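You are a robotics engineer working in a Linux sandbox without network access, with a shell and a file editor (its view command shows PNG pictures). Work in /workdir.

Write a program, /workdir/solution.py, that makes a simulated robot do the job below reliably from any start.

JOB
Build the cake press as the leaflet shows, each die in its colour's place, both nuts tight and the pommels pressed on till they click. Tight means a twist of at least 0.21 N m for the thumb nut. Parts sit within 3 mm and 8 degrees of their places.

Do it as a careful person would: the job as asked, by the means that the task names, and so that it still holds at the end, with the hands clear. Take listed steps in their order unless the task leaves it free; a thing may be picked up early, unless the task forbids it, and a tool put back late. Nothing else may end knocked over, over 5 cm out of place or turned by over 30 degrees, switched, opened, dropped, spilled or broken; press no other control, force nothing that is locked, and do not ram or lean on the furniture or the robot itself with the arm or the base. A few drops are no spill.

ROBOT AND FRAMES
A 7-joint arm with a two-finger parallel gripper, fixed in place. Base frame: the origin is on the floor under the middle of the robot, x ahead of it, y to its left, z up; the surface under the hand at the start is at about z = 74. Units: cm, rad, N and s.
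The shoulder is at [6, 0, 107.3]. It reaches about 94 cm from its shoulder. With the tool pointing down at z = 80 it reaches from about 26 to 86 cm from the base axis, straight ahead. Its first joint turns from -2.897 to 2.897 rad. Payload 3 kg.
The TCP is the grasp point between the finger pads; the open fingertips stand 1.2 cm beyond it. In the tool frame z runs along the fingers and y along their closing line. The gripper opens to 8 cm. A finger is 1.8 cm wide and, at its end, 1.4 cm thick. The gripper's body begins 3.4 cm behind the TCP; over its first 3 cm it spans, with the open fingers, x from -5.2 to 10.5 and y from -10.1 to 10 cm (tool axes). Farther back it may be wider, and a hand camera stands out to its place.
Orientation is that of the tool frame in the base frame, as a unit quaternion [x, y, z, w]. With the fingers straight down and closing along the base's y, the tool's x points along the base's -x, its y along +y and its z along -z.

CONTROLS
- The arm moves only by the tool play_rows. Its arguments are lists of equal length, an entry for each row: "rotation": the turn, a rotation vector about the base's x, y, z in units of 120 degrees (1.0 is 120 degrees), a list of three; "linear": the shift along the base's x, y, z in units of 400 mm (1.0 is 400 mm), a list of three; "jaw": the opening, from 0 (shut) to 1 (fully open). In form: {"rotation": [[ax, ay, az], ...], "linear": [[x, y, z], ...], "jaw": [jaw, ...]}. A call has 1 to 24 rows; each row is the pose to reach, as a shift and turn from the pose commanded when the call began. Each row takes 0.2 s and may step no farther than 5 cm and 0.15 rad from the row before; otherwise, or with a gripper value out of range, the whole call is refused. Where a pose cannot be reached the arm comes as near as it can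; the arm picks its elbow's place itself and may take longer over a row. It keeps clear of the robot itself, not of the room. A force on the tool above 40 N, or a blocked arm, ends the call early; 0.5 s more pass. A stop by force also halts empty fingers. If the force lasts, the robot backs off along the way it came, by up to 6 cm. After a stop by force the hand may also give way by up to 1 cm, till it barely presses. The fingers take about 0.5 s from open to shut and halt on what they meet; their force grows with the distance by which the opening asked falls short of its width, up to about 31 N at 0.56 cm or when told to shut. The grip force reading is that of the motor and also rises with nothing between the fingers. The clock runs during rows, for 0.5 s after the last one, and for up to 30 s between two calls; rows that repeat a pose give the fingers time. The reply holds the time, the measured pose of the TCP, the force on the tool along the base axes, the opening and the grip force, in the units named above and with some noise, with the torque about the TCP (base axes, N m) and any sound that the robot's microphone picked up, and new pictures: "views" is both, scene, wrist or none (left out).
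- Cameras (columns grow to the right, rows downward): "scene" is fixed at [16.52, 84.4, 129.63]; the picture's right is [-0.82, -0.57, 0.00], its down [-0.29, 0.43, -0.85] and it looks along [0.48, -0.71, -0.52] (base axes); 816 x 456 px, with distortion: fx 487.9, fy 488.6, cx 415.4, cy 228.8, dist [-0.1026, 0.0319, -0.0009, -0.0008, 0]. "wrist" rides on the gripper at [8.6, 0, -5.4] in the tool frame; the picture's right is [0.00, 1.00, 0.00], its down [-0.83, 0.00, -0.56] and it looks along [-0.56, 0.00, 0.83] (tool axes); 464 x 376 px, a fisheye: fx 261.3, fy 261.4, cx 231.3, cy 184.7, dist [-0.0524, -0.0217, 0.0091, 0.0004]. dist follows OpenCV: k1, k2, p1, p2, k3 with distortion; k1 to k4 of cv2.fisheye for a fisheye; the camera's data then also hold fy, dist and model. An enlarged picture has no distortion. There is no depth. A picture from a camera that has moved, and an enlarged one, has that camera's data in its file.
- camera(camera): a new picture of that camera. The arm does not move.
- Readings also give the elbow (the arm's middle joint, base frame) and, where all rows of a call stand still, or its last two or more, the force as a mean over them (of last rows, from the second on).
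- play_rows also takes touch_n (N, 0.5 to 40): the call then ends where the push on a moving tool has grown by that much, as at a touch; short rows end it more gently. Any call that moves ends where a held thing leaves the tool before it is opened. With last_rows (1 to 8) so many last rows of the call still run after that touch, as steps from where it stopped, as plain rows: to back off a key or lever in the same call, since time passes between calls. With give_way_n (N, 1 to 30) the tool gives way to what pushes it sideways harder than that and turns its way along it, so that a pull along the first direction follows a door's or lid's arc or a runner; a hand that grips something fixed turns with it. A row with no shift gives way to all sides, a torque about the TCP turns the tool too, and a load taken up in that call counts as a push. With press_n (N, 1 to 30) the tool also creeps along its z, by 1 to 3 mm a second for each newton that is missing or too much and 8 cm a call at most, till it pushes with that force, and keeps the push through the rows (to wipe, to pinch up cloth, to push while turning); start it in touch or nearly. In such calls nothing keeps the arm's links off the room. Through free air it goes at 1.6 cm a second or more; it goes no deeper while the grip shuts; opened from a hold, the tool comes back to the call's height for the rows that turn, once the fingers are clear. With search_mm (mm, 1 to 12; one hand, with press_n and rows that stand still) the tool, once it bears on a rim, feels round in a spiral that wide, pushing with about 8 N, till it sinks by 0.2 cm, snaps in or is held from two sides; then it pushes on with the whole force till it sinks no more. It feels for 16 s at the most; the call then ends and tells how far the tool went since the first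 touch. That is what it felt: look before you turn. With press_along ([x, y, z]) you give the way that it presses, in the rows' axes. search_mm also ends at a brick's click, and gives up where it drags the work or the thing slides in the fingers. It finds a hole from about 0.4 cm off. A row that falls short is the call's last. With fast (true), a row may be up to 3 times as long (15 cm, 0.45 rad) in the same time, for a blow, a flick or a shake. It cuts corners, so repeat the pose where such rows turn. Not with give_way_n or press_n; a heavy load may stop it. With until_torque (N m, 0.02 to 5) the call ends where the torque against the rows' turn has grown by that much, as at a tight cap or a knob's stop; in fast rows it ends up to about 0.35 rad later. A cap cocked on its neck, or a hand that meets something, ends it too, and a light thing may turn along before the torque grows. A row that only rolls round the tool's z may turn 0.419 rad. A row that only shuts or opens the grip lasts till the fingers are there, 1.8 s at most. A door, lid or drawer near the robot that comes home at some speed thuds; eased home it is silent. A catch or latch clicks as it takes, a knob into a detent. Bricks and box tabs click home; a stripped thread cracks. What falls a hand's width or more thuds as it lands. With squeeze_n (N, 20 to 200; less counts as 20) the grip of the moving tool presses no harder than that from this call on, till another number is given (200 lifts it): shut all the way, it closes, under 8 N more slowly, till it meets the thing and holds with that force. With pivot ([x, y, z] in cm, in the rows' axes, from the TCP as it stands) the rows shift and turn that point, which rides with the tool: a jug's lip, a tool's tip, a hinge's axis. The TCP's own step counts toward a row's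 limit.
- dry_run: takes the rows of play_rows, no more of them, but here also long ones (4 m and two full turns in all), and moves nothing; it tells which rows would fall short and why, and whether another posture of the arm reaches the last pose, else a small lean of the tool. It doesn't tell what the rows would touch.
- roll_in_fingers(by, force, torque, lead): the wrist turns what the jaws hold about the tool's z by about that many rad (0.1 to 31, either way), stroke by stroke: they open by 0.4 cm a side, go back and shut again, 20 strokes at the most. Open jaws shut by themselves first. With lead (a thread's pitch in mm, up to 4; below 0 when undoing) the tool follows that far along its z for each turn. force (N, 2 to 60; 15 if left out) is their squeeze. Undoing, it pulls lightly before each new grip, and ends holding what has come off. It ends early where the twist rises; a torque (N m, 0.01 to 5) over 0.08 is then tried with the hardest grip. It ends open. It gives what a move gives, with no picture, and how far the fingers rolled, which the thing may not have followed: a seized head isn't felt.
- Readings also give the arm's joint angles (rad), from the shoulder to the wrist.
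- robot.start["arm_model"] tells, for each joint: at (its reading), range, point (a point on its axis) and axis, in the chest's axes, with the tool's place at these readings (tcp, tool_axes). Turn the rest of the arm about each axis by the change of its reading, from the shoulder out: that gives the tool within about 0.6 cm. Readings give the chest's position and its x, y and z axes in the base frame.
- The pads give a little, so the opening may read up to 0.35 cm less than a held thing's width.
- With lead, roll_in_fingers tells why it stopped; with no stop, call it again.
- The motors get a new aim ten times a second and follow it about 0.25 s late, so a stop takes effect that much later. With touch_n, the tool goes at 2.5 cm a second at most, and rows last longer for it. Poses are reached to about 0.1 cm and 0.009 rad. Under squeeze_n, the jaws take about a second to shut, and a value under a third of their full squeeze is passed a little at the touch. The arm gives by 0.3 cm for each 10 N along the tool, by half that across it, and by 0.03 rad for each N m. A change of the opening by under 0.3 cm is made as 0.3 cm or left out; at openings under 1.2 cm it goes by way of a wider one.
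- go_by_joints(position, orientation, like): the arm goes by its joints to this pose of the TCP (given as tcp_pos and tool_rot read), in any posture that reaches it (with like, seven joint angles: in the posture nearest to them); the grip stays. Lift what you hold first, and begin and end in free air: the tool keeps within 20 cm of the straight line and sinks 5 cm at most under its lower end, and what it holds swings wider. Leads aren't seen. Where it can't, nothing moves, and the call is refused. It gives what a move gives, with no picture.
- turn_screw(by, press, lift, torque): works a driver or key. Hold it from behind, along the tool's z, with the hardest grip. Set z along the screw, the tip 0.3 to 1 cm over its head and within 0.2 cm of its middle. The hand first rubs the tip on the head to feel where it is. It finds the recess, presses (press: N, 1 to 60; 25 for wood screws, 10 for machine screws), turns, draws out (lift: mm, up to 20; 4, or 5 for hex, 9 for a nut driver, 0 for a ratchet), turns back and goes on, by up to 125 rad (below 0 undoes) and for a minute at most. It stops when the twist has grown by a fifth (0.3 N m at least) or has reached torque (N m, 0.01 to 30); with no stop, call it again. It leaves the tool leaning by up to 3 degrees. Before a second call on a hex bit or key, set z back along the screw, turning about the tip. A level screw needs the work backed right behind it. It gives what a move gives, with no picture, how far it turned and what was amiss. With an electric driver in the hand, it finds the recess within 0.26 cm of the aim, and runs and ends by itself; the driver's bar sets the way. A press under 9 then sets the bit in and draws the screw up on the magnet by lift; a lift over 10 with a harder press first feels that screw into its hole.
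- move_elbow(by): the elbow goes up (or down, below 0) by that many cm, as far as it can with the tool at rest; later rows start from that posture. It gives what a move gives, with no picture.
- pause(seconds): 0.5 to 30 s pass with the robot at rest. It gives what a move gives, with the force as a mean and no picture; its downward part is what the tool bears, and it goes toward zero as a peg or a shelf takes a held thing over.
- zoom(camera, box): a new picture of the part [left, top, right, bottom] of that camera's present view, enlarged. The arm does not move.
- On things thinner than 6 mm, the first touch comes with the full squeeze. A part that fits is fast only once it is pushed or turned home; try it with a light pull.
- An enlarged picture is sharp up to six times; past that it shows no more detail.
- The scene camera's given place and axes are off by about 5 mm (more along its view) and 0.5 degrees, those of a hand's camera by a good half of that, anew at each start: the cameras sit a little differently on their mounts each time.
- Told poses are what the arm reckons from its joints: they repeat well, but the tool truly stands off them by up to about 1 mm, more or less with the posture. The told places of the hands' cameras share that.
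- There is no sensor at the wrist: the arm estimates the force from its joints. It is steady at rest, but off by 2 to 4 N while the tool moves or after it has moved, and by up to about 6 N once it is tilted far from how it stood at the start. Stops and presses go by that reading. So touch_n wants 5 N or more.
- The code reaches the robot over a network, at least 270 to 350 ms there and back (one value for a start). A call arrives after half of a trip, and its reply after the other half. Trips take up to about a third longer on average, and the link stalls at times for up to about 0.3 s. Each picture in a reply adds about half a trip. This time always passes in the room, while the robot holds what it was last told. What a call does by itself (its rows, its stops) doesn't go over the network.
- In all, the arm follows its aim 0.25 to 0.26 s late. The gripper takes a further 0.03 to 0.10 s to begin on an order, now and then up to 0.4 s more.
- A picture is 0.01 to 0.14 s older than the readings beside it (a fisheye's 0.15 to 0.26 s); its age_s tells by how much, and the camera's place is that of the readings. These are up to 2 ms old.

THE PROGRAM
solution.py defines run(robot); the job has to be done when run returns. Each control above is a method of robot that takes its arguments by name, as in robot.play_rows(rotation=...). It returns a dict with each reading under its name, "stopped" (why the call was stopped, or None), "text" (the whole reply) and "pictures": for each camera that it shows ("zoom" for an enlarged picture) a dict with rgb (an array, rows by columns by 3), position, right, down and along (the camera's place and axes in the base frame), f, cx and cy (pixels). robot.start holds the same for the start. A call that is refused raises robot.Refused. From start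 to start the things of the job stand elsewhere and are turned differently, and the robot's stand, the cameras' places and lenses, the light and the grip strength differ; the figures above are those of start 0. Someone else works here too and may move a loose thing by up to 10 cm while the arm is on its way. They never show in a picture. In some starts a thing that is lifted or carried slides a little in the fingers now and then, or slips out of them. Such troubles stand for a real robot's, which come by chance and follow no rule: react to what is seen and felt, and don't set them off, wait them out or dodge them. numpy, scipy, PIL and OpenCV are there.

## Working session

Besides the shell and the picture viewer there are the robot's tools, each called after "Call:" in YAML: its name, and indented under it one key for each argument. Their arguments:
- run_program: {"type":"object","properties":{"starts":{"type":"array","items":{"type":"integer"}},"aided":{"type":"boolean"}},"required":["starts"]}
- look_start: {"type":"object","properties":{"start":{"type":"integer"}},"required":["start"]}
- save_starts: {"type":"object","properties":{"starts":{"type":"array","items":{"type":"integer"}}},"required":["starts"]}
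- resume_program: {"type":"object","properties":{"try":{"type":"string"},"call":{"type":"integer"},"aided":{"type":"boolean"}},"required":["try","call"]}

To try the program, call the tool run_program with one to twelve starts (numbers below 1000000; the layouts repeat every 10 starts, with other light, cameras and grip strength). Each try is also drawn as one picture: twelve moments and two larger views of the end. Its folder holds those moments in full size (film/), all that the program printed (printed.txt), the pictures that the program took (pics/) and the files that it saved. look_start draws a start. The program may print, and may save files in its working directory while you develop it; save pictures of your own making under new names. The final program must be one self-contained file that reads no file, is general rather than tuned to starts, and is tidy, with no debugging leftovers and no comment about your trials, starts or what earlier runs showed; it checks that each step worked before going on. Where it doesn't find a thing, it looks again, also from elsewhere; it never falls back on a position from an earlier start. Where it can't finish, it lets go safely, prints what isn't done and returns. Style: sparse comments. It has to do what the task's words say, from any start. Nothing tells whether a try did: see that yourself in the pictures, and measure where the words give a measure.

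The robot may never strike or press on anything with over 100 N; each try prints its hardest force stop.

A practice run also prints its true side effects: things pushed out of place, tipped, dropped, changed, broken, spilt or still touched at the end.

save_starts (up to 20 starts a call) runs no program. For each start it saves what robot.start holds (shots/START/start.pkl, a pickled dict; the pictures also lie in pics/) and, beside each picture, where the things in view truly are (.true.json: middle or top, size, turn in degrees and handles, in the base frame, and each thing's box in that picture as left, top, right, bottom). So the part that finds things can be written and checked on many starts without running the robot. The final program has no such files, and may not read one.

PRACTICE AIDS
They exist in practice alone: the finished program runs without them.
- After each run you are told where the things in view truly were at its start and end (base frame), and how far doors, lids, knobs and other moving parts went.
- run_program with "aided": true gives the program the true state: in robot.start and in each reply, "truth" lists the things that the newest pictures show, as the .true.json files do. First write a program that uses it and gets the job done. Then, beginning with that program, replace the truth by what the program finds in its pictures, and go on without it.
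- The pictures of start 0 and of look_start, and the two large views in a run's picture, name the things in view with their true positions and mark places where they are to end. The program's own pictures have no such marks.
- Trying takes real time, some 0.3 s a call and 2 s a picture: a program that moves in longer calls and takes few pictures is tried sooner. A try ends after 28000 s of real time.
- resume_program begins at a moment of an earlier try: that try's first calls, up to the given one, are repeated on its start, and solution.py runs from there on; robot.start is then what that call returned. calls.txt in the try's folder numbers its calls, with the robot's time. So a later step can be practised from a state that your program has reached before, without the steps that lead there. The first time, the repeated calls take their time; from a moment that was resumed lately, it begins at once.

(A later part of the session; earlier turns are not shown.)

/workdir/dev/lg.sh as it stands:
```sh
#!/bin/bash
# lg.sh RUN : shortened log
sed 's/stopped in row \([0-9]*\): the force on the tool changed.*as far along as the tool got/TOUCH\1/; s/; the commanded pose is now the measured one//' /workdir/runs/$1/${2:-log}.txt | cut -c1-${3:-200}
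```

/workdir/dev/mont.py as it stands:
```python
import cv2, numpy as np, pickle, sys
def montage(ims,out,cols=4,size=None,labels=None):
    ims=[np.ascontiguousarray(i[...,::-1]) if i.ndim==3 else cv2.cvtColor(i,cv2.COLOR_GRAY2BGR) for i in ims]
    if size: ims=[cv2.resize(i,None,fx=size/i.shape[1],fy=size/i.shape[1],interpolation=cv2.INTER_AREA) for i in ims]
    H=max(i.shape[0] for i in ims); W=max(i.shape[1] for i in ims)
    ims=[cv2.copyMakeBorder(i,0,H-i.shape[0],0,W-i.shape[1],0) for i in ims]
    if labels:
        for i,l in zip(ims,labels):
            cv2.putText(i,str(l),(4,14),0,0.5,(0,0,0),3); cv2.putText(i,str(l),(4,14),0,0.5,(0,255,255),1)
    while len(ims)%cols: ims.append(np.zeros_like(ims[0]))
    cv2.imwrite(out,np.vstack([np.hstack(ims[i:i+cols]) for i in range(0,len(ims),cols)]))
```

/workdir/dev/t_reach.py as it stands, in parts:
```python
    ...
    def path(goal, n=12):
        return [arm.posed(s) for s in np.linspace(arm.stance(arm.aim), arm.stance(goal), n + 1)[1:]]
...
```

```bash
cd /workdir && dev/lg.sh 029_start20 log 230 | grep -v STEP | awk -F'[# ]' '$2>=497' | head -44; echo; dev/lg.sh 029_start27 log 230 | grep -v STEP | awk -F'[# ]' '$2>=667' | cut -c1-190 | head -90 | tail -66
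```

```text
#497 hold bush 0.862 [-0.145 0.004 -0.255] [-0.009 0.003 -0.021] [0.145 0.021 0] 2.46
#497 park [41.566 -7.068 75.707] 100.478 90 [88.005 -49.062 11.964]
#500 hold bush 0.8 [-0.146 0.003 -0.255] [-0.001 -0.001 0.001] [0.003 0.043 -0] 2.46
#501 set down [-0.021 -0.01 -0.106] TOUCH12 [1.302 0.927 -0.937 2.597 0.054 0.497 -1.004]
#507 inspect [41.326 -7.986 74.09] [[bush 63 0.83 101] [bush 90 0.32 -36] [bush 0 0.26 -50]]
#510 sight bush 0.874 [0.024 0.02 -0.034] [0 -0 3.602] [93.21 23.109 -3.822]
#513 grip 2.49 34.9
#515 hold bush 0.846 [-0.941 -0.001 1.462] [0.08 -0.001 0.039] [0.471 0.929 -0] 2.49
#515 park [41.555 -6.408 74.095] 0.372 0 [93.987 -38.79 4.039]
#518 hold bush 0.862 [-0.931 -0.006 1.457] [0.01 -0.006 -0.005] [0.357 0.072 -0] 2.49
#519 set down [-0.026 -0.048 -0.003] TOUCH12 [2.344 -0.532 -2.375 2.576 -1.471 1.045 -0.199]
#525 inspect [41.362 -6.423 74.09] [[bush 0 0.77 84] [bush 90 0.32 -31] [bush 63 0.32 -34]]
#528 sight bush 0.93 [0.071 -0.015 -0.045] [-0 0 -0] [15 0 -0]
#531 grip 2.49 34.9
#533 hold bush 0.987 [-0.031 -0.01 2.325] [-0.007 -0.011 -0.025] [0.146 0.22 -0] 2.49
#535 hold bush 0.943 [-0.048 -0.015 2.338] [-0.017 -0.005 0.013] [0.047 -0.051 -0] 2.49
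#535 target bush 0.934 [0.023 -0.118 0] [0.111 0.048 -0.001] 14.705
#539 lowered bush -0.028 [0.029 0.029 -0.028] [0 -0.7 0]
#542 seated bush 0.765 [-0.006 0.014 -0.032]
#546 inspect [77.941 -3.532 74.09] [[bush 0 0.76 81] [bush 1 0.79 67 ^ [78.132 -3.48 74.024]] [bush 0 0.78 64 ^ [78.125 -3.486 74.032]]]
#550 inspect [77.883 -3.481 74.09] [[bush 0 0.78 86] [bush 0 0.79 67 ^ [78.152 -3.524 73.948]] [bush 0 0.77 63 ^ [78.117 -3.519 73.984]]]
#550 TROUBLE the hand cannot get at the bush
#555 inspect [77.862 -3.507 74.09] [[bush 0 0.76 80] [bush 1 0.77 64 ^ [78.046 -3.481 74.121]] [bush 0 0.77 63 ^ [78.047 -3.493 74.114]]]
#559 inspect [77.875 -3.494 74.09] [[bush 0 0.75 78] [bush 0 0.78 64 ^ [78.11 -3.51 74.059]] [bush 0 0.78 64 ^ [78.094 -3.5 74.074]]]
#559 TROUBLE the hand cannot get at the bush
#564 inspect [77.881 -3.497 74.09] [[bush 0 0.76 81] [bush 1 0.77 64 ^ [78.057 -3.528 74.075]] [bush 1 0.76 60 ^ [78.054 -3.534 74.075]]]
#568 inspect [77.864 -3.536 74.09] [[bush 0 0.74 75] [bush 1 0.78 65 ^ [78.103 -3.494 74.008]] [bush 0 0.75 56 ^ [78.054 -3.478 74.06]]]
#568 TROUBLE the hand cannot get at the bush
#573 inspect [77.843 -3.474 74.09] [[bush 0 0.76 81] [bush 0 0.78 65 ^ [78.057 -3.53 74.069]] [bush 0 0.76 60 ^ [78.081 -3.542 74.041]]]
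#577 inspect [77.86 -3.528 74.09] [[bush 0 0.75 76] [bush 1 0.76 61 ^ [78.106 -3.516 74.029]] [bush 1 0.74 55 ^ [78.036 -3.518 74.103]]]
#577 TROUBLE the hand cannot get at the bush
#582 inspect [77.859 -3.519 74.09] [[bush 0 0.77 82] [bush 1 0.77 63 ^ [78.121 -3.513 74.055]] [bush 1 0.76 62 ^ [78.038 -3.492 74.145]]]
#586 inspect [77.888 -3.505 74.09] [[bush 0 0.76 81] [bush 1 0.79 67 ^ [78.12 -3.543 74.035]] [bush 0 0.77 62 ^ [78.075 -3.531 74.078]]]
#586 TROUBLE the hand cannot get at the bush
#591 inspect [77.877 -3.529 74.09] [[bush 0 0.78 84] [bush 1 0.8 70 ^ [78.137 -3.516 73.981]] [bush 1 0.78 65 ^ [78.066 -3.517 74.055]]]
#595 inspect [77.864 -3.518 74.09] [[bush 0 0.75 80] [bush 0 0.77 63 ^ [78.133 -3.535 73.99]] [bush 1 0.76 61 ^ [78.048 -3.523 74.085]]]
#595 TROUBLE the hand cannot get at the bush
#600 inspect [77.865 -3.523 74.09] [[bush 0 0.78 85] [bush 0 0.79 67 ^ [78.103 -3.527 74.034]] [bush 0 0.78 64 ^ [78.066 -3.521 74.072]]]
#604 inspect [77.862 -3.515 74.09] [[bush 0 0.76 81] [bush 1 0.78 65 ^ [78.065 -3.49 74.113]] [bush 0 0.75 58 ^ [78.075 -3.502 74.098]]]
#604 TROUBLE the hand cannot get at the bush
#609 inspect [77.888 -3.498 74.09] [[bush 0 0.76 79] [bush 1 0.75 59 ^ [78.063 -3.555 74.062]] [bush 1 0.75 57 ^ [78.076 -3.563 74.046]]]
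#613 inspect [77.87 -3.566 74.09] [[bush 0 0.77 83] [bush 0 0.8 69 ^ [78.084 -3.5 74.049]] [bush 0 0.78 66 ^ [78.102 -3.492 74.027]]]
#613 TROUBLE the hand cannot get at the bush
#618 inspect [77.859 -3.484 74.09] [[bush 0 0.77 82] [bush 1 0.78 65 ^ [78.111 -3.51 74.033]] [bush 0 0.78 64 ^ [78.096 -3.516 74.051]]]

#731 grip 2.88 44.2
#733 hold pommel 0.896 [0.084 0.014 2.221] [0.078 0.002 -0.063] [-0.008 -0.303 -0] 2.88
#735 hold pommel 0.877 [0.065 0.01 2.24] [-0.019 -0.003 0.019] [0.047 0.04 0] 2.88
#735 target pommel 0.911 [-0.016 0 -0.003] [-0.006 0.015 0.003] 14.874
#738 lowered pommel 0.21 [0.036 0.026 0.214] [-0.5 1.5 1.1]
#739 pushed 0.12 [0.104 0.039 0.123] snap
#743 seated pommel 0.607 [-0.059 -0.05 0.153]
#746 tapped [0.416 0.075 -0.103] snap
#749 seated pommel 0.563 [-0.018 0.19 0.135]
#754 sight pommel 0.869 [0.053 0.089 -0.001] [0 0 -0] [15 -0.562 -8.002]
#757 grip 2.84 44
#759 hold pommel 0.923 [0.414 0.004 1.826] [0.137 0.006 -0.208] [-0.062 -1.113 0] 2.84
#759 park [76.818 -23.372 74.013] 0.197 0 [14.662 -0.435 -6.986]
#762 hold pommel 0.929 [0.415 0.007 1.822] [0.002 0.003 -0.004] [-0.03 -0.063 0] 2.84
#763 set down [0.029 0.011 0.158] TOUCH11 [-0.291 1 -0.038 1.374 0.101 0.653 -0.323]
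#770 sight pommel 0.858 [0.176 -0.041 -0.017] [0 0 0] [15 0 -0]
#773 grip 2.84 43.7
#775 hold pommel 0.901 [0.055 0.005 2.187] [0.081 0.005 -0.08] [-0.018 -0.123 -0] 2.84
#776 TROUBLE the part slipped out of the fingers
#780 inspect [73.604 14.958 74.01] [[pommel 180 0.45 1] [pommel 62 0.52 -4 ^ [67.902 13.735 84.795]] [pommel 179 0.5 -8 ^ [73.048 14.83 76.924]]]
#781 inspect [70.832 23.927 74.01] [[pommel 27 0.6 7 ^ [66.452 22.542 84.293]] [pommel 1 0.56 4 ^ [66.019 22.138 83.675]] [pommel 1 0.55 3 ^ [66.007 22.128 83.688]]]
#782 inspect [66.831 14.759 74.01] [[pommel 22 0.33 -20 ^ [63.113 13.269 82.77]] [pommel 70 0.41 -22 ^ [65.604 15.681 77.339]] [pommel 69 0.41 -23 ^ [64.722 15.687 79.786]]]
#783 inspect [62.8 23.791 74.01] [[pommel 0 0.24 -26] [pommel 21 0.28 -27 ^ [62.911 23.175 76.663]] [pommel 72 0.28 -28]]
#784 inspect [67.708 -0.889 74.01] [[pommel 72 0.44 -3] [pommel 72 0.48 -9 ^ [63.97 1.663 78.009]] [pommel 22 0.42 -11 ^ [64.379 4.515 83.777]]]
#785 inspect [62.893 2.094 74.01] [[pommel 72 0.35 -16] [pommel 23 0.32 -21 ^ [64.235 3.534 75.264]] [pommel 0 0.23 -26]]
#790 sight pommel 0.884 [0.064 0.063 -0.005] [0 0 0] [-25 0 -0]
#793 grip 2.8 44.2
#795 hold pommel 0.909 [0.045 0.003 2.207] [0.075 0.005 -0.127] [-0.041 -0.287 -0] 2.8
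#798 hold pommel 0.914 [0.05 0.006 2.715] [0.005 0.003 0.509] [-0.083 -0.01 -0] 2.8
#798 target pommel 0.943 [-0.055 0.029 0.004] [-0.053 0.033 -0.005] 16.11
#801 lowered pommel 0.125 [0.092 -0.016 0.12] [-1.5 -1.1 1.1]
#802 pushed 0.014 [0.123 0.05 0.01] snap
#806 seated pommel 0.752 [0.007 -0.056 -0.015]
#809 inspect [72.9 14.703 74.01] [[pommel 180 0.78 87] [pommel 180 0.81 74 ^ [73.171 14.873 76.633]] [pommel 0 0.9 42 ^ [73.14 14.84 72.806]]]
#812 inspect [73.187 14.856 74.01] [[pommel 61 0.46 -18 ^ [68.633 14.274 83.283]] [pommel 61 0.46 -18 ^ [72.45 14.822 76.239]] [pommel 61 0.45 -20 ^ [72.364 14.803 76.398]]]
#813 inspect [73.666 15.037 74.01] [[pommel 61 0.48 -12 ^ [68.342 15.274 83.76]] [pommel 180 0.38 -17] [pommel 61 0.45 -21 ^ [72.576 14.84 76.002]]]
#814 inspect [67.224 14.051 74.01] [[pommel 75 0.5 -9 ^ [61.995 14.011 84.303]] [pommel 23 0.34 -21 ^ [65.568 12.613 77.045]] [pommel 15 0.33 -21 ^ [64.626 12.416 79.869]]]
#815 inspect [62.91 23.785 74.01] [[pommel 23 0.28 -28 ^ [63.046 23.552 75.463]] [pommel 78 0.38 -28 ^ [60.431 21.926 77.304]] [pommel 24 0.27 -30 ^ [62.799 23.181 76.279]]]
#816 inspect [67.744 -1.204 74.01] [[pommel 75 0.52 -2 ^ [63.513 2.061 79.292]] [pommel 17 0.48 -6 ^ [67.013 0.688 76.433]] [pommel 70 0.48 -10 ^ [64.619 0.775 76.186]]]
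#817 inspect [62.883 1.981 74.01] [[pommel 18 0.32 -27 ^ [62.987 3.694 75.773]] [pommel 0 0.21 -30] [pommel 6 0.27 -34 ^ [63.568 1.758 75.848]]]
#817 TROUBLE the pommel is no longer where it was seen
#821 inspect [62.434 8.368 74.01] [[pommel 125 0.55 5 ^ [62.55 8.942 78.622]] [pommel 90 0.31 -20] [pommel 3 0.31 -31 ^ [62.131 6.687 75.519]]]
#822 inspect [64.569 9.34 74.01] [[pommel 126 0.61 15 ^ [62.61 9.271 78.552]] [pommel 125 0.55 4 ^ [62.622 7.594 78.566]] [pommel 26 0.43 -16 ^ [64.099 10.153 76.302]]]
#825 inspect [62.855 9.461 74.01] [[pommel 0 0.17 -38] [pommel 90 0.21 -39] [pommel 63 0.37 -40 ^ [62.139 10.146 76.532]]]
#826 inspect [64.565 8.721 74.01] [[pommel 128 0.48 -14 ^ [65.022 9.11 79.757]] [pommel 128 0.47 -16 ^ [65.034 9.65 79.713]] [pommel 29 0.36 -28 ^ [64.121 10.332 76.446]]]
#827 inspect [62.421 9.18 74.01] [[pommel 60 0.47 -16 ^ [60.736 8.729 77.628]] [pommel 0 0.18 -36] [pommel 90 0.23 -36]]
#828 inspect [64.453 12.307 74.01] [[pommel 124 0.49 -11 ^ [62.567 11.707 78.864]] [pommel 124 0.44 -24 ^ [61.992 11.511 79.739]] [pommel 90 0.28 -28]]
#829 inspect [69.154 13.793 74.01] [[pommel 131 0.51 -5 ^ [65.778 12.144 81.424]] [pommel 29 0.41 -13 ^ [65.23 12.768 79.889]] [pommel 131 0.48 -13 ^ [65.828 12.535 81.352]]]
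#830 inspect [69.491 5.288 74.01] [[pommel 131 0.5 -7 ^ [66.066 4.992 81.345]] [pommel 131 0.48 -14 ^ [65.229 3.869 82.357]] [pommel 90 0.4 -14]]
#831 inspect [68.937 0.531 74.01] [[pommel 131 0.54 4 ^ [65.297 3.041 82.289]] [pommel 72 0.46 1] [pommel 131 0.53 0 ^ [68.082 0.861 79.124]]]
#832 inspect [68.84 22.206 74.01] [[pommel 131 0.51 -6 ^ [68.424 20.739 78.034]] [pommel 131 0.5 -8 ^ [65.481 18.718 81.528]] [pommel 131 0.49 -10 ^ [66.485 19.704 80.328]]]
#833 inspect [69.722 -3.135 74.01] [[pommel 90 0.47 6] [pommel 131 0.52 -2 ^ [66.374 -1.358 81.204]] [pommel 131 0.51 -4 ^ [68.854 -1.91 78.34]]]
#833 TROUBLE the pommel is no longer where it was seen
#837 inspect [62.616 8.685 74.01] [[pommel 125 0.55 5 ^ [62.524 8.872 78.659]] [pommel 0 0.28 -23] [pommel 26 0.33 -32 ^ [60.578 10.157 76.151]]]
#838 inspect [69.214 9.584 74.01] [[pommel 132 0.57 10 ^ [68.636 10.233 78.222]] [pommel 132 0.56 7 ^ [63.608 7.873 83.968]] [pommel 21 0.57 5 ^ [70.158 8.75 74.417]]]
#839 inspect [69.724 1.579 74.01] [[pommel 132 0.55 6 ^ [67.908 0.79 79.378]] [pommel 0 0.47 3] [pommel 24 0.55 2 ^ [70.44 0.445 74.523]]]
#840 inspect [69.143 13.647 74.01] [[pommel 132 0.53 -1 ^ [63.575 11.576 83.885]] [pommel 132 0.52 -2 ^ [69.048 13.187 77.666]] [pommel 26 0.46 -8 ^ [68.437 13.365 75.212]]]
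#841 inspect [68.301 21.236 74.01] [[pommel 131 0.55 4 ^ [65.009 19.357 81.753]] [pommel 132 0.53 0 ^ [63.452 18.115 83.775]] [pommel 132 0.53 0 ^ [68.826 20.984 77.622]]]
#844 inspect [62.423 8.783 74.01] [[pommel 126 0.57 8 ^ [62.301 7.854 78.938]] [pommel 135 0.35 -26] [pommel 0 0.26 -27]]
#845 inspect [64.585 8.902 74.01] [[pommel 126 0.56 7 ^ [62.311 7.622 78.911]] [pommel 126 0.56 6 ^ [62.272 7.605 78.966]] [pommel 0 0.33 -17]]
#846 inspect [68.192 20.48 74.01] [[pommel 90 0.51 17] [pommel 135 0.49 10] [pommel 91 0.54 2 ^ [65.785 21.861 78.47]]]
#849 inspect [68.641 21.262 74.01] [[pommel 65 0.51 -6 ^ [62.551 19.484 83.976]] [pommel 65 0.49 -11 ^ [65.536 20.773 77.562]] [pommel 65 0.48 -12 ^ [65.651 20.804 77.315]]]
#850 inspect [67.581 18.509 74.01] [[pommel 68 0.53 1 ^ [64.052 17.875 76.282]] [pommel 69 0.51 -5 ^ [62.744 16.826 79.014]] [pommel 69 0.51 -6 ^ [62.409 17.361 79.834]]]
#851 inspect [62.183 23.894 74.01] [[pommel 72 0.38 -19] [pommel 16 0.3 -26 ^ [62.547 23.709 75.111]] [pommel 0 0.22 -29]]
#852 inspect [68.203 5.344 74.01] [[pommel 65 0.54 4 ^ [63.331 7.767 83.194]] [pommel 64 0.51 -6 ^ [63.245 7.827 83.367]] [pommel 90 0.36 -15]]
#853 inspect [62.802 6.994 74.01] [[pommel 72 0.34 -21] [pommel 70 0.42 -21 ^ [60.225 9.426 78.528]] [pommel 0 0.26 -25]]
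```

View /workdir/runs/029_start27/film.png

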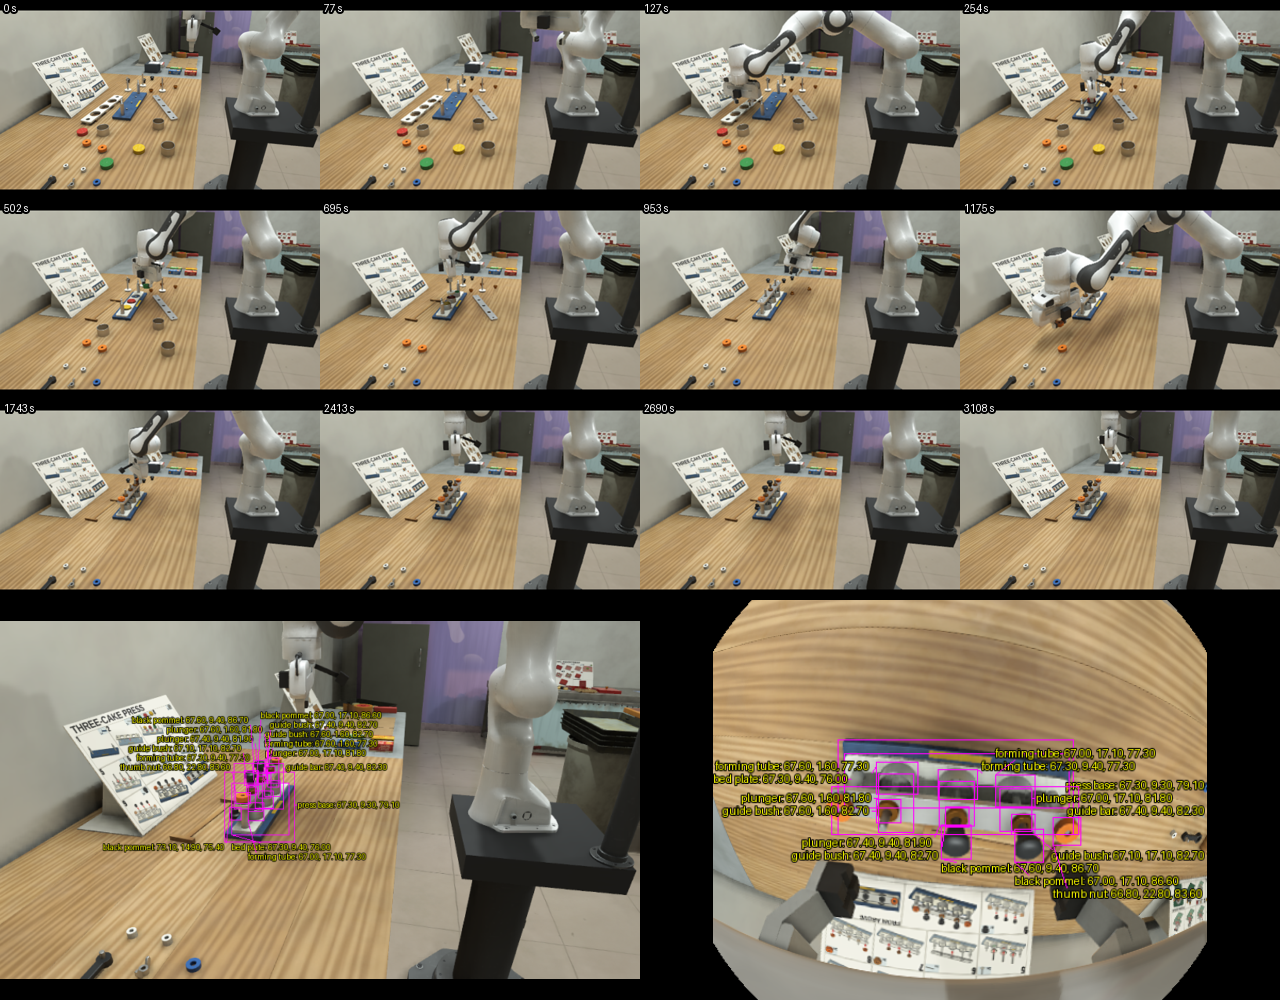

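```bash
cd /workdir && for d in runs/02[2-9]_start*; do [ -f $d/log.txt ] && awk -v d=$d '/INJECT/{inj=1} /slipped out/{ if(!inj){print d, prev; print "      ",$0}; inj=0} /^#[0-9]+ hold/{prev=$0}' $d/log.txt | cut -c1-150; done; echo; echo slides; for d in runs/02[2-9]_start*; do awk -v d=$d '/ hold /{ s=$0; gsub(/[\[\]]/,"",s); n=split(s,a," "); dx=a[n-6]; dz=a[n-4]; ry=a[n-2]; if (dx*dx+dz*dz>0.12 || ry*ry>9) print d, $0}' $d/log.txt | cut -c1-150; done
```

```text
runs/024_start4 #354 hold tube 0.748 [0.05 -0 2.987] [0.005 0.003 0.038] [-0.074 -0.003 0] 4.86
       #355 TROUBLE the part slipped out of the fingers
runs/024_start4 #372 hold tube 0.822 [-0.055 0.008 3.012] [-0.009 0.013 0.005] [-0.217 0.077 0] 4.82
       #373 TROUBLE the part slipped out of the fingers
runs/024_start7 #85 hold bed plate 0.899 [0.001 0.024 1.303] [0.011 0.003 -0] [-0.154 0.086 0.044] 5.73
       #88 TROUBLE the part slipped out of the fingers
runs/024_start7 #124 hold red die 0.948 [0.024 0.004 2.063] [0.004 -0.002 0.004] [-0.082 0.141 -0] 4.23
       #125 TROUBLE the part slipped out of the fingers
runs/024_start7 #352 hold bush 0.955 [0.027 0.002 2.34] [-0.004 0.002 0.005] [-0.069 0.052 0] 2.46
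       #368 TROUBLE the part slipped out of the fingers
runs/024_start7 #388 hold bush 0.945 [0.042 0.006 2.347] [-0.016 -0.003 0.015] [-0.029 -0.043 0] 2.44
       #404 TROUBLE the part slipped out of the fingers
runs/027_start14 #211 hold tube 0.764 [0.01 -0.001 3.001] [0.034 -0.003 -0.016] [0.02 -0.076 -0] 4.88
       #212 TROUBLE the part slipped out of the fingers
runs/027_start16 #297 hold tube 0.757 [0.024 -0.018 2.991] [0.005 -0.012 0.031] [0.161 0.226 0] 4.88
       #298 TROUBLE the part slipped out of the fingers
runs/027_start16 #510 hold thumb nut 0.996 [0.038 -0.004 1.483] [0.072 -0.007 -0.071] [0.009 0.181 -0] 3.04
       #511 TROUBLE the part slipped out of the fingers
runs/027_start16 #544 hold thumb nut 0.846 [1.678 0.009 0.944] [0.625 0.009 -0.302] [0.009 -0.375 0] 3.04
       #545 TROUBLE the part slipped out of the fingers
runs/028_start23 
       #76 TROUBLE the part slipped out of the fingers
runs/028_start24 #78 hold bed plate 0.916 [0.031 -0.001 1.311] [0.003 -0.001 -0.028] [0.003 0.164 -0.032] 5.73
       #79 TROUBLE the part slipped out of the fingers
runs/028_start24 #306 hold tube 0.751 [-0.048 0.004 2.997] [0.001 -0.002 -0.052] [0.048 -0.104 0] 4.85
       #307 TROUBLE the part slipped out of the fingers
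runs/029_start27 #180 hold yellow die 0.977 [0.07 0.008 2.138] [0.07 0.006 0.061] [-0.059 0.237 -0] 4.2
       #181 TROUBLE the part slipped out of the fingers
runs/029_start27 #775 hold pommel 0.901 [0.055 0.005 2.187] [0.081 0.005 -0.08] [-0.018 -0.123 -0] 2.84
       #776 TROUBLE the part slipped out of the fingers

slides
runs/024_start4 #163 hold thumb nut 0.966 [0.796 0.006 1.278] [0.408 -0 -0.235] [0.069 1.213 0.001] 3.12
runs/024_start4 #302 hold tube 0.727 [0.037 0.011 3.558] [0.066 0.013 0.533] [-0.188 -0.174 0] 4.81
runs/024_start7 #331 hold guide bar 0.907 [0.011 0.015 1.971] [-0.008 0.006 0.499] [0.024 0.085 0.02] 3.54
runs/027_start16 #527 hold thumb nut 0.844 [-0.447 0.028 0.152] [-0.458 0.022 0.164] [0.025 1.272 0] 3.08
runs/027_start16 #530 hold thumb nut 0.824 [-0.991 0.021 0.558] [-0.543 -0.007 0.405] [0.014 0.948 0] 3.08
runs/027_start16 #544 hold thumb nut 0.846 [1.678 0.009 0.944] [0.625 0.009 -0.302] [0.009 -0.375 0] 3.04
runs/028_start23 #492 hold guide bar 0.92 [-0.016 -0.036 1.83] [0.008 -0.017 0.361] [-0.026 0.28 -0.134] 3.54
runs/029_start21 #596 hold bush 0.972 [-0.506 -0.009 1.279] [-0.533 0.006 -1.044] [-0.043 -25.69 0.011] 2.46
runs/029_start21 #788 hold pommel 0.861 [-1.451 -0.031 1.502] [-0.084 -0.033 -0.039] [0.053 -4.235 0.003] 2.87
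runs/029_start27 #501 hold bush 0.956 [-0.759 0.008 2.56] [0.312 0.008 1.111] [-0.071 -0.439 -0] 2.4
runs/029_start27 #798 hold pommel 0.914 [0.05 0.006 2.715] [0.005 0.003 0.509] [-0.083 -0.01 -0] 2.8awk: fatal: cannot open file `runs/025_start9/log.txt' for reading: No such file or directory
```

```bash
cd /workdir && dev/lg.sh 029_start21 log 200 | grep -v STEP | grep -B5 -A3 'TROUBLE the \(tube\|hand\|bush\|base\)' | cut -c1-200 | head -90; grep -n '40 N\|above' runs/029_start21/raw.txt | cut -c1-300 | head
```

```text
#231 hold tube 0.881 [-0.026 -0.014 3.029] [0.002 0.001 -0.002] [-0.005 -0.007 0] 4.9
#231 target tube 0.922 [0.015 0.081 -0.003] [-0.06 0.056 0.003] -51.757
#234 lowered tube -0.039 [0.04 -0.064 -0.036] [-1 0.7 0.4]
#237 seated tube 0.834 [0.072 0.098 -0.026]
#242 sight tube 0.142 [0.277 0.681 0.01] [-0 0 -0] [20 4.871 -6.373]
#242 TROUBLE the tube is no longer where it was seen
#246 inspect [83.212 24.178 74.03] [[tube 90 0.07 -98] [tube 0 0.06 -111]]
#247 inspect [88.905 17.257 74.03] [[tube 0 0.91 131] [tube 90 0.35 -28]]
#252 sight tube 0.69 [0.012 0.052 0.094] [-0 0 -0] [20 11.449 -18.519]
#255 TROUBLE the hand met something on its way
#259 inspect [89.548 17.391 74.03] [[tube 0 0.87 118] [tube 90 0.2 -66]]
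#262 sight tube 0.889 [0.033 0.038 0.065] [0 0 0] [155 -4.994 -21.192]
#265 grip 4.94 28.8
--
#503 target bush 0.268 [-0.355 0.062 0.002] [-0.239 0.269 0.003] 48.177
#505 lowered bush 4.746 [-0.048 0.048 4.746] [0 1.2 1.4]
#506 searched 3.806 [-0.292 -0.055 3.806] stopped in row 3: it sank and bears again, or is held from two sides
#507 pushed -0.134 [-0.61 -0.548 -0.134] 
#511 seated bush 0.293 [0.163 -0.001 0.215]
#511 TROUBLE the bush was not seen on its seat
#520 base again 0.289 [-7.824 -0.141 -0] 0.014
#520 TROUBLE the base was not found again
#524 seated bush 0.174 [0.072 -0.141 0.173]
#524 TROUBLE the bush was not seen on its seat
#533 base again 0.283 [-7.765 -0.165 -0] -0.004
#533 TROUBLE the base was not found again
#539 inspect [64.877 -11.611 74.03] [[bush 90 0.42 -10] [bush 63 0.35 -28] [bush 62 0.43 -29 ^ [62.224 -11.819 77.372]]]
#540 inspect [69.292 -18.058 74.03] [[bush 90 0.89 96 ^ [63.604 -15.442 84.109]] [bush 68 0.37 -28 ^ [64.932 -16.879 80.017]] [bush 89 0.33 -35 ^ [69.278 -17.415 76.565]]]
#544 inspect [69.53 -17.853 74.03] [[bush 90 0.89 95 ^ [63.63 -15.459 84.095]] [bush 68 0.35 -39 ^ [65.587 -16.945 79.325]] [bush 180 0.28 -45]]
--
#589 target bush 0.301 [-0.045 0.19 -0.001] [-0.182 -0.072 0.002] 51.114
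#591 lowered bush 4.768 [0.012 0.022 4.768] [-1.1 0.6 1.4]
#592 searched 3.938 [-0.101 0.077 3.938] stopped in row 3: it sank and bears again, or is held from two sides
#593 pushed 3.318 [0.03 0.031 3.318] 
#596 hold bush 0.972 [-0.506 -0.009 1.279] [-0.533 0.006 -1.044] [-0.043 -25.69 0.011] 2.46
#596 TROUBLE the bush has slid in the fingers
#598 hold bush 0.978 [-0.503 -0.01 1.29] [0.003 -0.001 0.011] [-0.057 0.349 -0] 2.46
#598 park [46.142 -14.913 74.152] 10.031 0 [50.837 -7.57 12.95]
#601 hold bush 0.979 [-0.51 -0.008 1.292] [-0.007 0.002 0.002] [0.001 -0.084 0] 2.46
--
#766 grip 2.82 29.1
#768 hold pommel 0.83 [-0.609 -0.026 -1.018] [-0 -0.024 -0.006] [-0.123 -0.021 0] 2.82
#768 park [61.594 -37.525 75.88] 98.842 90 [52.687 -15.966 49.488]
#771 hold pommel 0.818 [-0.61 -0.026 -1.015] [-0.001 -0.001 0.003] [0.149 0.181 0] 2.82
#772 set down [0.003 -0.061 -0.084] TOUCH13 [2.536 -1.55 -2.443 0.49 -1.248 1.988 -0.607]
#774 TROUBLE the hand met something on its way
#779 inspect [61.597 -37.586 75.795] [[pommel 72 0.38 -11] [pommel 0 0.3 -20] [pommel 90 0.24 -34]]
#780 inspect [60.537 -37.254 74.03] [[pommel 72 0.86 59] [pommel 0 0.34 -14] [pommel 90 0.28 -30]]
#783 sight pommel 0.985 [-0.036 0.275 -0.016] [0 -0 7.722] [50.808 7.412 -25.723]
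#786 grip 2.87 28.9
#788 hold pommel 0.861 [-1.451 -0.031 1.502] [-0.084 -0.033 -0.039] [0.053 -4.235 0.003] 2.87
#788 park [62.356 -36.955 74.032] 0.095 0 [56.834 -19.926 45.312]
#791 hold pommel 0.9 [-1.46 -0.029 1.49] [-0.008 0.003 -0.012] [0.082 -0.493 0] 2.87
#792 set down [0.035 0.032 0.051] TOUCH12 [2.487 -1.457 -2.428 0.686 -1.253 1.904 -0.581]
#794 TROUBLE the hand met something on its way
#801 sight pommel 0.699 [-0.035 -0.392 -0.026] [0 0 0] [15 0 -0]
#804 grip 2.89 29.1
#806 hold pommel 0.947 [0.063 -0.013 2.3] [0.082 -0.014 0.037] [0.067 0.077 0] 2.89
255:#255 play_rows 11 {'touch_n': 25} 497.9 [89.24 17.34 76.92] [-1 0.1 1] 6.38 0.1 [0.269 1.347 -0.164 0.782 0.424 0.684 -0.578] stopped in row 11: the force on the tool passed its limit at 40 N (the readings are from after the stop); the commanded pose is now the measured one
```

```bash
cd /workdir && dev/lg.sh 029_start21 log 170 | grep -v STEP | awk -F'[# ]' '$2>=470 && $2<=640' | cut -c1-170; cat dev/sheet.py; python dev/sheet.py runs/029_start21 500 596
```

```text
#475 inspect [50.61 -37.098 74.03] [[bush 63 0.9 126] [bush 0 0.3 -38] [bush 90 0.28 -47]]
#478 sight bush 0.911 [0.019 0.024 -0.009] [0 -0 2.684] [60.795 8.446 -21.847]
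#481 grip 2.5 28.9
#483 hold bush 0.946 [-1.004 -0.029 1.476] [0.035 -0.03 0.025] [1.061 0.492 0.009] 2.5
#483 park [52.079 -36.45 74.04] 0.786 0 [62.001 -15.736 35.684]
#486 hold bush 0.973 [-1.017 -0.047 1.465] [-0.013 -0.018 -0.011] [0.737 -0.518 -0.001] 2.5
#487 set down [0.039 -0.048 -0.008] TOUCH13 [0.272 1.204 -0.941 1.669 0.407 1.107 -1.14]
#493 inspect [51.955 -36.366 74.03] [[bush 0 0.77 83] [bush 63 0.55 28] [bush 180 0.31 -38]]
#496 sight bush 0.921 [0.088 -0.042 -0.04] [0 0 0] [15 0 -0]
#499 grip 2.5 29.2
#501 hold bush 0.967 [0.069 -0.033 2.341] [0.018 -0.033 -0.013] [0.696 0.225 -0.001] 2.5
#503 hold bush 0.959 [0.063 -0.04 2.343] [-0.006 -0.008 0.003] [0.164 -0.07 0] 2.5
#503 target bush 0.268 [-0.355 0.062 0.002] [-0.239 0.269 0.003] 48.177
#505 lowered bush 4.746 [-0.048 0.048 4.746] [0 1.2 1.4]
#506 searched 3.806 [-0.292 -0.055 3.806] stopped in row 3: it sank and bears again, or is held from two sides
#507 pushed -0.134 [-0.61 -0.548 -0.134] 
#511 seated bush 0.293 [0.163 -0.001 0.215]
#511 TROUBLE the bush was not seen on its seat
#520 base again 0.289 [-7.824 -0.141 -0] 0.014
#520 TROUBLE the base was not found again
#524 seated bush 0.174 [0.072 -0.141 0.173]
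#524 TROUBLE the bush was not seen on its seat
#533 base again 0.283 [-7.765 -0.165 -0] -0.004
#533 TROUBLE the base was not found again
#539 inspect [64.877 -11.611 74.03] [[bush 90 0.42 -10] [bush 63 0.35 -28] [bush 62 0.43 -29 ^ [62.224 -11.819 77.372]]]
#540 inspect [69.292 -18.058 74.03] [[bush 90 0.89 96 ^ [63.604 -15.442 84.109]] [bush 68 0.37 -28 ^ [64.932 -16.879 80.017]] [bush 89 0.33 -35 ^ [69.278 -17.415 76.565]]
#544 inspect [69.53 -17.853 74.03] [[bush 90 0.89 95 ^ [63.63 -15.459 84.095]] [bush 68 0.35 -39 ^ [65.587 -16.945 79.325]] [bush 180 0.28 -45]]
#546 sight bush 0.934 [0.01 -0.103 0.072] [0.047 -0.067 0.02] [51.068 0 -0]
#549 grip 2.45 29
#551 hold bush 0.941 [-1.779 -0.01 0.063] [-0.065 -0.013 0.061] [-0 0.011 0] 2.45
#551 park [46.077 -14.829 74.665] 59.544 63 [80.637 -25.963 16.005]
#554 hold bush 0.922 [-1.768 -0.008 0.057] [0.011 0.002 -0.006] [0 0.008 0] 2.45
#555 set down [-0.002 0.031 -0.01] TOUCH12 [0.766 0.742 -0.852 2.482 0.202 0.426 -1.236]
#561 inspect [45.551 -15.459 74.03] [[bush 63 0.86 111] [bush 90 0.38 -18] [bush 0 0.3 -40]]
#564 sight bush 0.904 [0.11 -0.03 -0.066] [0 -0 0.046] [81.091 20.018 -12.162]
#567 grip 2.46 29.4
#569 hold bush 0.95 [-1.12 -0.011 1.476] [-0.066 -0.007 0.007] [-0.048 -0.387 0] 2.46
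#569 park [46.094 -14.764 74.032] 0.161 0 [78.954 -34.237 20.685]
#572 hold bush 0.991 [-1.126 -0.014 1.482] [-0.006 -0.002 0.006] [-0.031 0.011 -0] 2.46
#573 set down [0.015 0.048 -0.042] TOUCH12 [2.267 -0.646 -2.447 2.309 -1.241 1.159 -0.22]
#579 inspect [45.925 -14.646 74.03] [[bush 0 0.78 85] [bush 63 0.56 30] [bush 90 0.32 -33]]
#582 sight bush 0.936 [0.089 0.005 -0.034] [0 0 0] [15 0 -0]
#585 grip 2.47 28.9
#587 hold bush 0.999 [0.028 -0.016 2.322] [0.013 -0.012 -0.017] [-0.06 0.23 -0] 2.47
#589 hold bush 0.973 [0.027 -0.015 2.322] [-0 0.001 0] [-0.042 -0.029 0] 2.47
#589 target bush 0.301 [-0.045 0.19 -0.001] [-0.182 -0.072 0.002] 51.114
#591 lowered bush 4.768 [0.012 0.022 4.768] [-1.1 0.6 1.4]
#592 searched 3.938 [-0.101 0.077 3.938] stopped in row 3: it sank and bears again, or is held from two sides
#593 pushed 3.318 [0.03 0.031 3.318] 
#596 hold bush 0.972 [-0.506 -0.009 1.279] [-0.533 0.006 -1.044] [-0.043 -25.69 0.011] 2.46
#596 TROUBLE the bush has slid in the fingers
#598 hold bush 0.978 [-0.503 -0.01 1.29] [0.003 -0.001 0.011] [-0.057 0.349 -0] 2.46
#598 park [46.142 -14.913 74.152] 10.031 0 [50.837 -7.57 12.95]
#601 hold bush 0.979 [-0.51 -0.008 1.292] [-0.007 0.002 0.002] [0.001 -0.084 0] 2.46
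#602 set down [0.004 -0.021 -0.042] TOUCH12 [1.96 -0.625 -2.372 2.388 -1.047 0.761 -0.059]
#608 inspect [45.82 -14.95 74.03] [[bush 0 0.78 85] [bush 63 0.62 44] [bush 90 0.35 -24]]
#611 sight bush 0.935 [0.087 -0.035 -0.021] [0 0 -0] [15 0 -0]
#614 grip 2.47 29.3
#616 hold bush 0.977 [0.02 0.007 2.329] [0.042 0.003 -0.021] [-0.361 0.143 0] 2.47
#618 hold bush 0.972 [0.019 0.004 2.334] [-0.002 -0.002 0.005] [0.02 0.045 0] 2.47
#618 target bush 0.684 [-0.389 0.487 -0.003] [-0.621 0.046 0.004] 50.771
#620 lowered bush 4.616 [0.036 -0.007 4.616] [-1.1 0.6 0.9]
#621 searched -0.124 [0.157 0.155 -0.124] stopped in row 3: it sank and bears again, or is held from two sides
#624 seated bush 0.77 [-0.141 0.143 -0.019]
#630 sight thumb nut 0.994 [-0.011 0.193 -0.057] [-0 0 0] [15 0 -0]
#633 grip 3.13 29.5
#635 hold thumb nut 0.993 [0.104 -0.005 1.524] [0.121 -0.012 -0.05] [-0.058 0.369 -0] 3.13
#637 hold thumb nut 1 [0.073 -0.008 1.541] [-0.031 -0.002 0.018] [-0.011 -0.161 0] 3.13
#637 target thumb nut 0.872 [0.02 0.024 -0.007] [-0.004 -0.03 0.007] 38.488
#640 lowered thumb nut 0.728 [-0.055 0.017 0.735] [-0.5 0.4 1.5]
import sys,glob,cv2,re
sys.path.insert(0,'/workdir/dev')
from mont import montage
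d=sys.argv[1]; lo,hi=int(sys.argv[2]),int(sys.argv[3]); size=int(sys.argv[4]) if len(sys.argv)>4 else 400
fs=[f for f in sorted(glob.glob(d+'/fit_*.jpg')) if lo<=int(re.search(r'fit_(\d+)',f).group(1))<=hi]
montage([cv2.imread(f)[...,::-1] for f in fs],'/tmp/m0.png',min(len(fs),max(1,1650//size)),size=size)
```

View /tmp/m0.png

```text
read_image /tmp/m0.png failed: ret.returncode=1, ret.stderr=b'convert: the picture is 1600x10800 pixels; each side may be at most 4096\n'
```

```bash
cd /workdir && python - <<'E'
import sys,glob,cv2,re
sys.path.insert(0,'/workdir/dev')
from mont import montage
fs=[]
for n in (503,511,520,589,618,624):
    g=sorted(glob.glob(f'runs/029_start21/fit_{n:04d}_*.jpg')); fs.append(g[-1])
montage([cv2.imread(f)[...,::-1] for f in fs],'/tmp/m0.png',3,size=480)
E
dev/lg.sh 029_start21 log 170 | grep -v STEP | grep 'plunger\|guide bar\|INJ' | awk -F'[# ]' '$2>=280 && $2<=470' | grep -v 'inspect\|sight\|hold' | cut -c1-150
```

```text
#306 target plunger 0.993 [0.005 0.039 0.002] [-0.038 -0.009 -0.002] 14.825
#309 lowered plunger 1.308 [-0.006 -0.006 1.306] [-1.1 1 1.7]
#314 seated plunger 0.957 [-0.019 -0.079 0.06]
#326 target plunger 0.952 [0.063 0.08 -0.001] [-0.063 -0.08 0.001] 14.935
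#329 lowered plunger 1.34 [0.042 0.032 1.341] [-1.7 0.3 1.3]
#334 seated plunger 0.973 [-0.062 0.062 0.03]
#348 INJECT tip [39.916 -39.416 83.152] 44.87
#369 target plunger 0.966 [0.062 0.032 0.001] [-0.033 -0.061 -0.001] 15.296
#372 lowered plunger 1.187 [0.037 -0.009 1.186] [0 0.8 0.5]
#377 seated plunger 0.944 [0.029 0.011 -0.014]
#380 slab guide bar 0.847 1 [46.746 -5.07 73.943][-0 0 71.07] False
#396 lowered guide bar -0.01 [-0.002 0.012 -0.01] [0.3 0.8 -2.4]
#399 seated guide bar 0.651 [-0.008 0.008 0.026]
#428 INJECT at [60.306 -33.253 83.433]
```

View /tmp/m0.png

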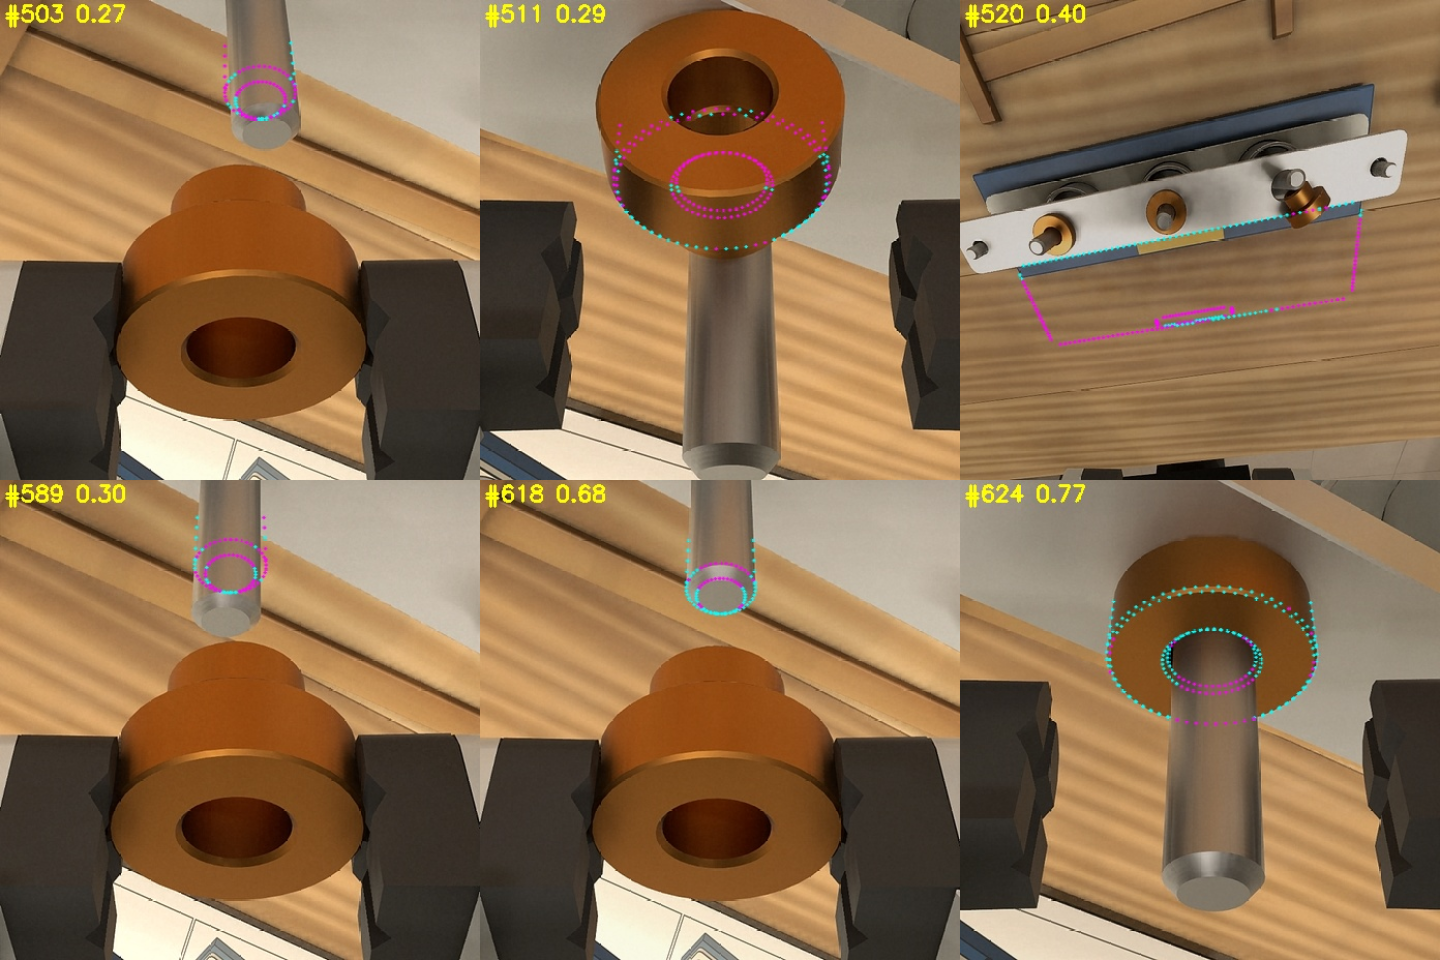

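```bash
cd /workdir && dev/lg.sh 029_start21 log 170 | grep -v STEP | awk -F'[# ]' '$2>=300 && $2<=470' | grep -v 'inspect\|sight' | cut -c1-150; dev/lg.sh 029_start21 raw 170 | awk -F'[# ]' '$2>=390 && $2<=400'; python - <<'E'
import sys,glob,cv2,re
sys.path.insert(0,'/workdir/dev')
from mont import montage
fs=[]
for n in (377,393,399):
    g=sorted(glob.glob(f'runs/029_start21/fit_{n:04d}_*.jpg')); fs+=g[-1:]
montage([cv2.imread(f)[...,::-1] for f in fs],'/tmp/m0.png',3,size=520)
E
```

```text
#302 grip 1 28.8
#304 hold plunger 0.913 [0.022 -0.011 7.952] [-0.002 -0.04 0.008] [0.233 0.034 0] 1
#306 hold plunger 0.918 [0.025 -0.01 7.962] [0.003 0 0.011] [0.041 0.189 -0] 1
#306 target plunger 0.993 [0.005 0.039 0.002] [-0.038 -0.009 -0.002] 14.825
#309 lowered plunger 1.308 [-0.006 -0.006 1.306] [-1.1 1 1.7]
#310 pushed 0.028 [0.183 -0.039 0.026] 
#314 seated plunger 0.957 [-0.019 -0.079 0.06]
#322 grip 0.98 29.1
#324 hold plunger 0.921 [-0.072 0.007 7.971] [0.008 0.005 -0.001] [-0.098 0.05 -0] 0.98
#326 hold plunger 0.918 [-0.064 -0.002 7.98] [0.008 -0.009 0.009] [0.068 0.166 -0] 0.98
#326 target plunger 0.952 [0.063 0.08 -0.001] [-0.063 -0.08 0.001] 14.935
#329 lowered plunger 1.34 [0.042 0.032 1.341] [-1.7 0.3 1.3]
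#330 pushed 0.03 [0.054 0.076 0.031] 
#334 seated plunger 0.973 [-0.062 0.062 0.03]
#343 grip 1 29.3
#345 hold plunger 0.904 [-0.032 -0.009 8.009] [0.018 -0.029 0.01] [0.136 0.217 0] 1
#348 INJECT tip [39.916 -39.416 83.152] 44.87
#352 TROUBLE the part slipped out of the fingers
#365 grip 0.98 29.1
#367 hold plunger 0.921 [-0.033 -0.003 8.008] [-0.002 -0.008 -0.01] [-0.002 0.167 -0] 0.98
#369 hold plunger 0.914 [-0.033 -0.004 8.013] [0.001 -0.001 0.005] [-0.006 0.075 0] 0.98
#369 target plunger 0.966 [0.062 0.032 0.001] [-0.033 -0.061 -0.001] 15.296
#372 lowered plunger 1.187 [0.037 -0.009 1.186] [0 0.8 0.5]
#373 pushed 0.047 [0.107 0.021 0.046] 
#377 seated plunger 0.944 [0.029 0.011 -0.014]
#380 slab guide bar 0.847 1 [46.746 -5.07 73.943][-0 0 71.07] False
#389 grip 3.58 29.5
#391 hold guide bar 0.957 [0.021 -0.012 1.445] [0.003 -0.012 -0.009] [-0.008 0.125 -0.072] 3.58
#393 hold guide bar 0.957 [0.033 -0.007 1.44] [0.011 0.005 -0.006] [-0.05 -0.043 -0.101] 3.58
#396 lowered guide bar -0.01 [-0.002 0.012 -0.01] [0.3 0.8 -2.4]
#399 seated guide bar 0.651 [-0.008 0.008 0.026]
#407 grip 2.51 28.9
#409 hold bush 0.991 [0.012 -0.024 2.352] [0.029 -0.021 -0.026] [0.171 0.215 0] 2.51
#411 hold bush 0.968 [0.019 -0.021 2.349] [0.007 0.003 -0.003] [-0.066 0.079 -0] 2.51
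#411 target bush 0.917 [-0.054 0.038 0.004] [-0.06 0.027 -0.003] 39.738
#415 lowered bush 0.061 [0 -0.024 0.061] [0.1 0.3 1.9]
#418 seated bush 0.763 [0.004 0.028 0.072]
#426 grip 2.46 28.7
#428 hold bush 0.992 [-0.009 -0.01 2.398] [-0.02 -0.015 0.023] [0.074 0.119 -0] 2.46
#428 INJECT at [60.306 -33.253 83.433]
#430 TROUBLE the part slipped out of the fingers
#442 grip 2.47 28.6
#444 hold bush 0.984 [0.019 -0.023 2.409] [0.007 -0.015 0.034] [-0.012 0.144 0] 2.47
#447 hold bush 0.965 [0.019 -0.024 2.409] [-0 -0.002 -0] [0.033 -0.006 -0] 2.47
#447 target bush 0.891 [-0.015 0.029 0.003] [-0.032 -0.004 -0.002] 35.633
#451 lowered bush 0.051 [0.034 0.021 0.051] [-0.2 1 2.3]
#454 seated bush 0.776 [-0.014 0.017 0.025]
#463 grip 2.45 28.8
#465 hold bush 0.96 [-0.14 -0.014 -0.194] [0.011 -0.01 -0.027] [-0.004 -0.648 0] 2.45
#465 park [51.486 -35.87 75.659] 100.924 90 [63.831 -21.848 46.083]
#468 hold bush 0.941 [-0.14 -0.014 -0.196] [-0.001 0 -0.002] [0.102 0.019 -0] 2.45
#469 set down [-0.033 -0.831 0.337] stopped in row 16: the arm was blocked (forearm on something outside) [0.101 1.094 -0.709 1.6 -0.049 1.189 -0.88]
#390 play_rows 4 {'touch_n': 12} 771.1 [46.84 -5.11 76.96] [-0.4 0.1 -3.3] 3.58 28.6 [0.007 0.344 -0.091 2.641 0.183 0.168 -1.503] None
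#391 zoom 0 {'camera': 'wrist'} None
#392 play_rows 11 {} 775 [63.44 -7.48 89.95] [-0.3 -0.6 -2.4] 3.58 29.5 [0.031 0.332 -0.164 2.11 0.091 0.705 -1.785] None
#393 zoom 0 {'camera': 'wrist'} None
#394 play_rows 5 {} 777.8 [63.41 -7.56 88.18] [0.8 1 -1.6] 3.58 28.5 [0.026 0.365 -0.159 2.114 0.098 0.668 -1.792] None
#395 play_rows 16 {'touch_n': 6} 781.9 [63.38 -7.6 86.07] [-0.6 1.3 -2.6] 3.58 29.2 [0.021 0.408 -0.152 2.11 0.103 0.635 -1.799] None
#396 play_rows 24 {'touch_n': 6} 787.3 [63.41 -7.49 83.26] [0.3 0.8 -2.4] 3.58 29 [0.01 0.468 -0.136 2.105 0.113 0.581 -1.805] TOUCH22
#397 play_rows 4 {} 789 [63.41 -7.49 83.26] [0.2 1.1 0.8] 4.78 0.1 [0.01 0.469 -0.136 2.105 0.113 0.581 -1.805] None
#398 play_rows 4 {'touch_n': 12} 790.7 [63.42 -7.49 84.79] [-0.3 1.1 -0.4] 4.78 0.2 [0.012 0.436 -0.14 2.108 0.103 0.611 -1.798] None
#399 zoom 0 {'camera': 'wrist'} None
#400 play_rows 20 {} 796.6 [32.69 -18.43 101.01] [0.2 0.9 0] 4.78 0 [-0.351 -0.661 -0.265 2.834 -0.199 0.962 0.155] None
```

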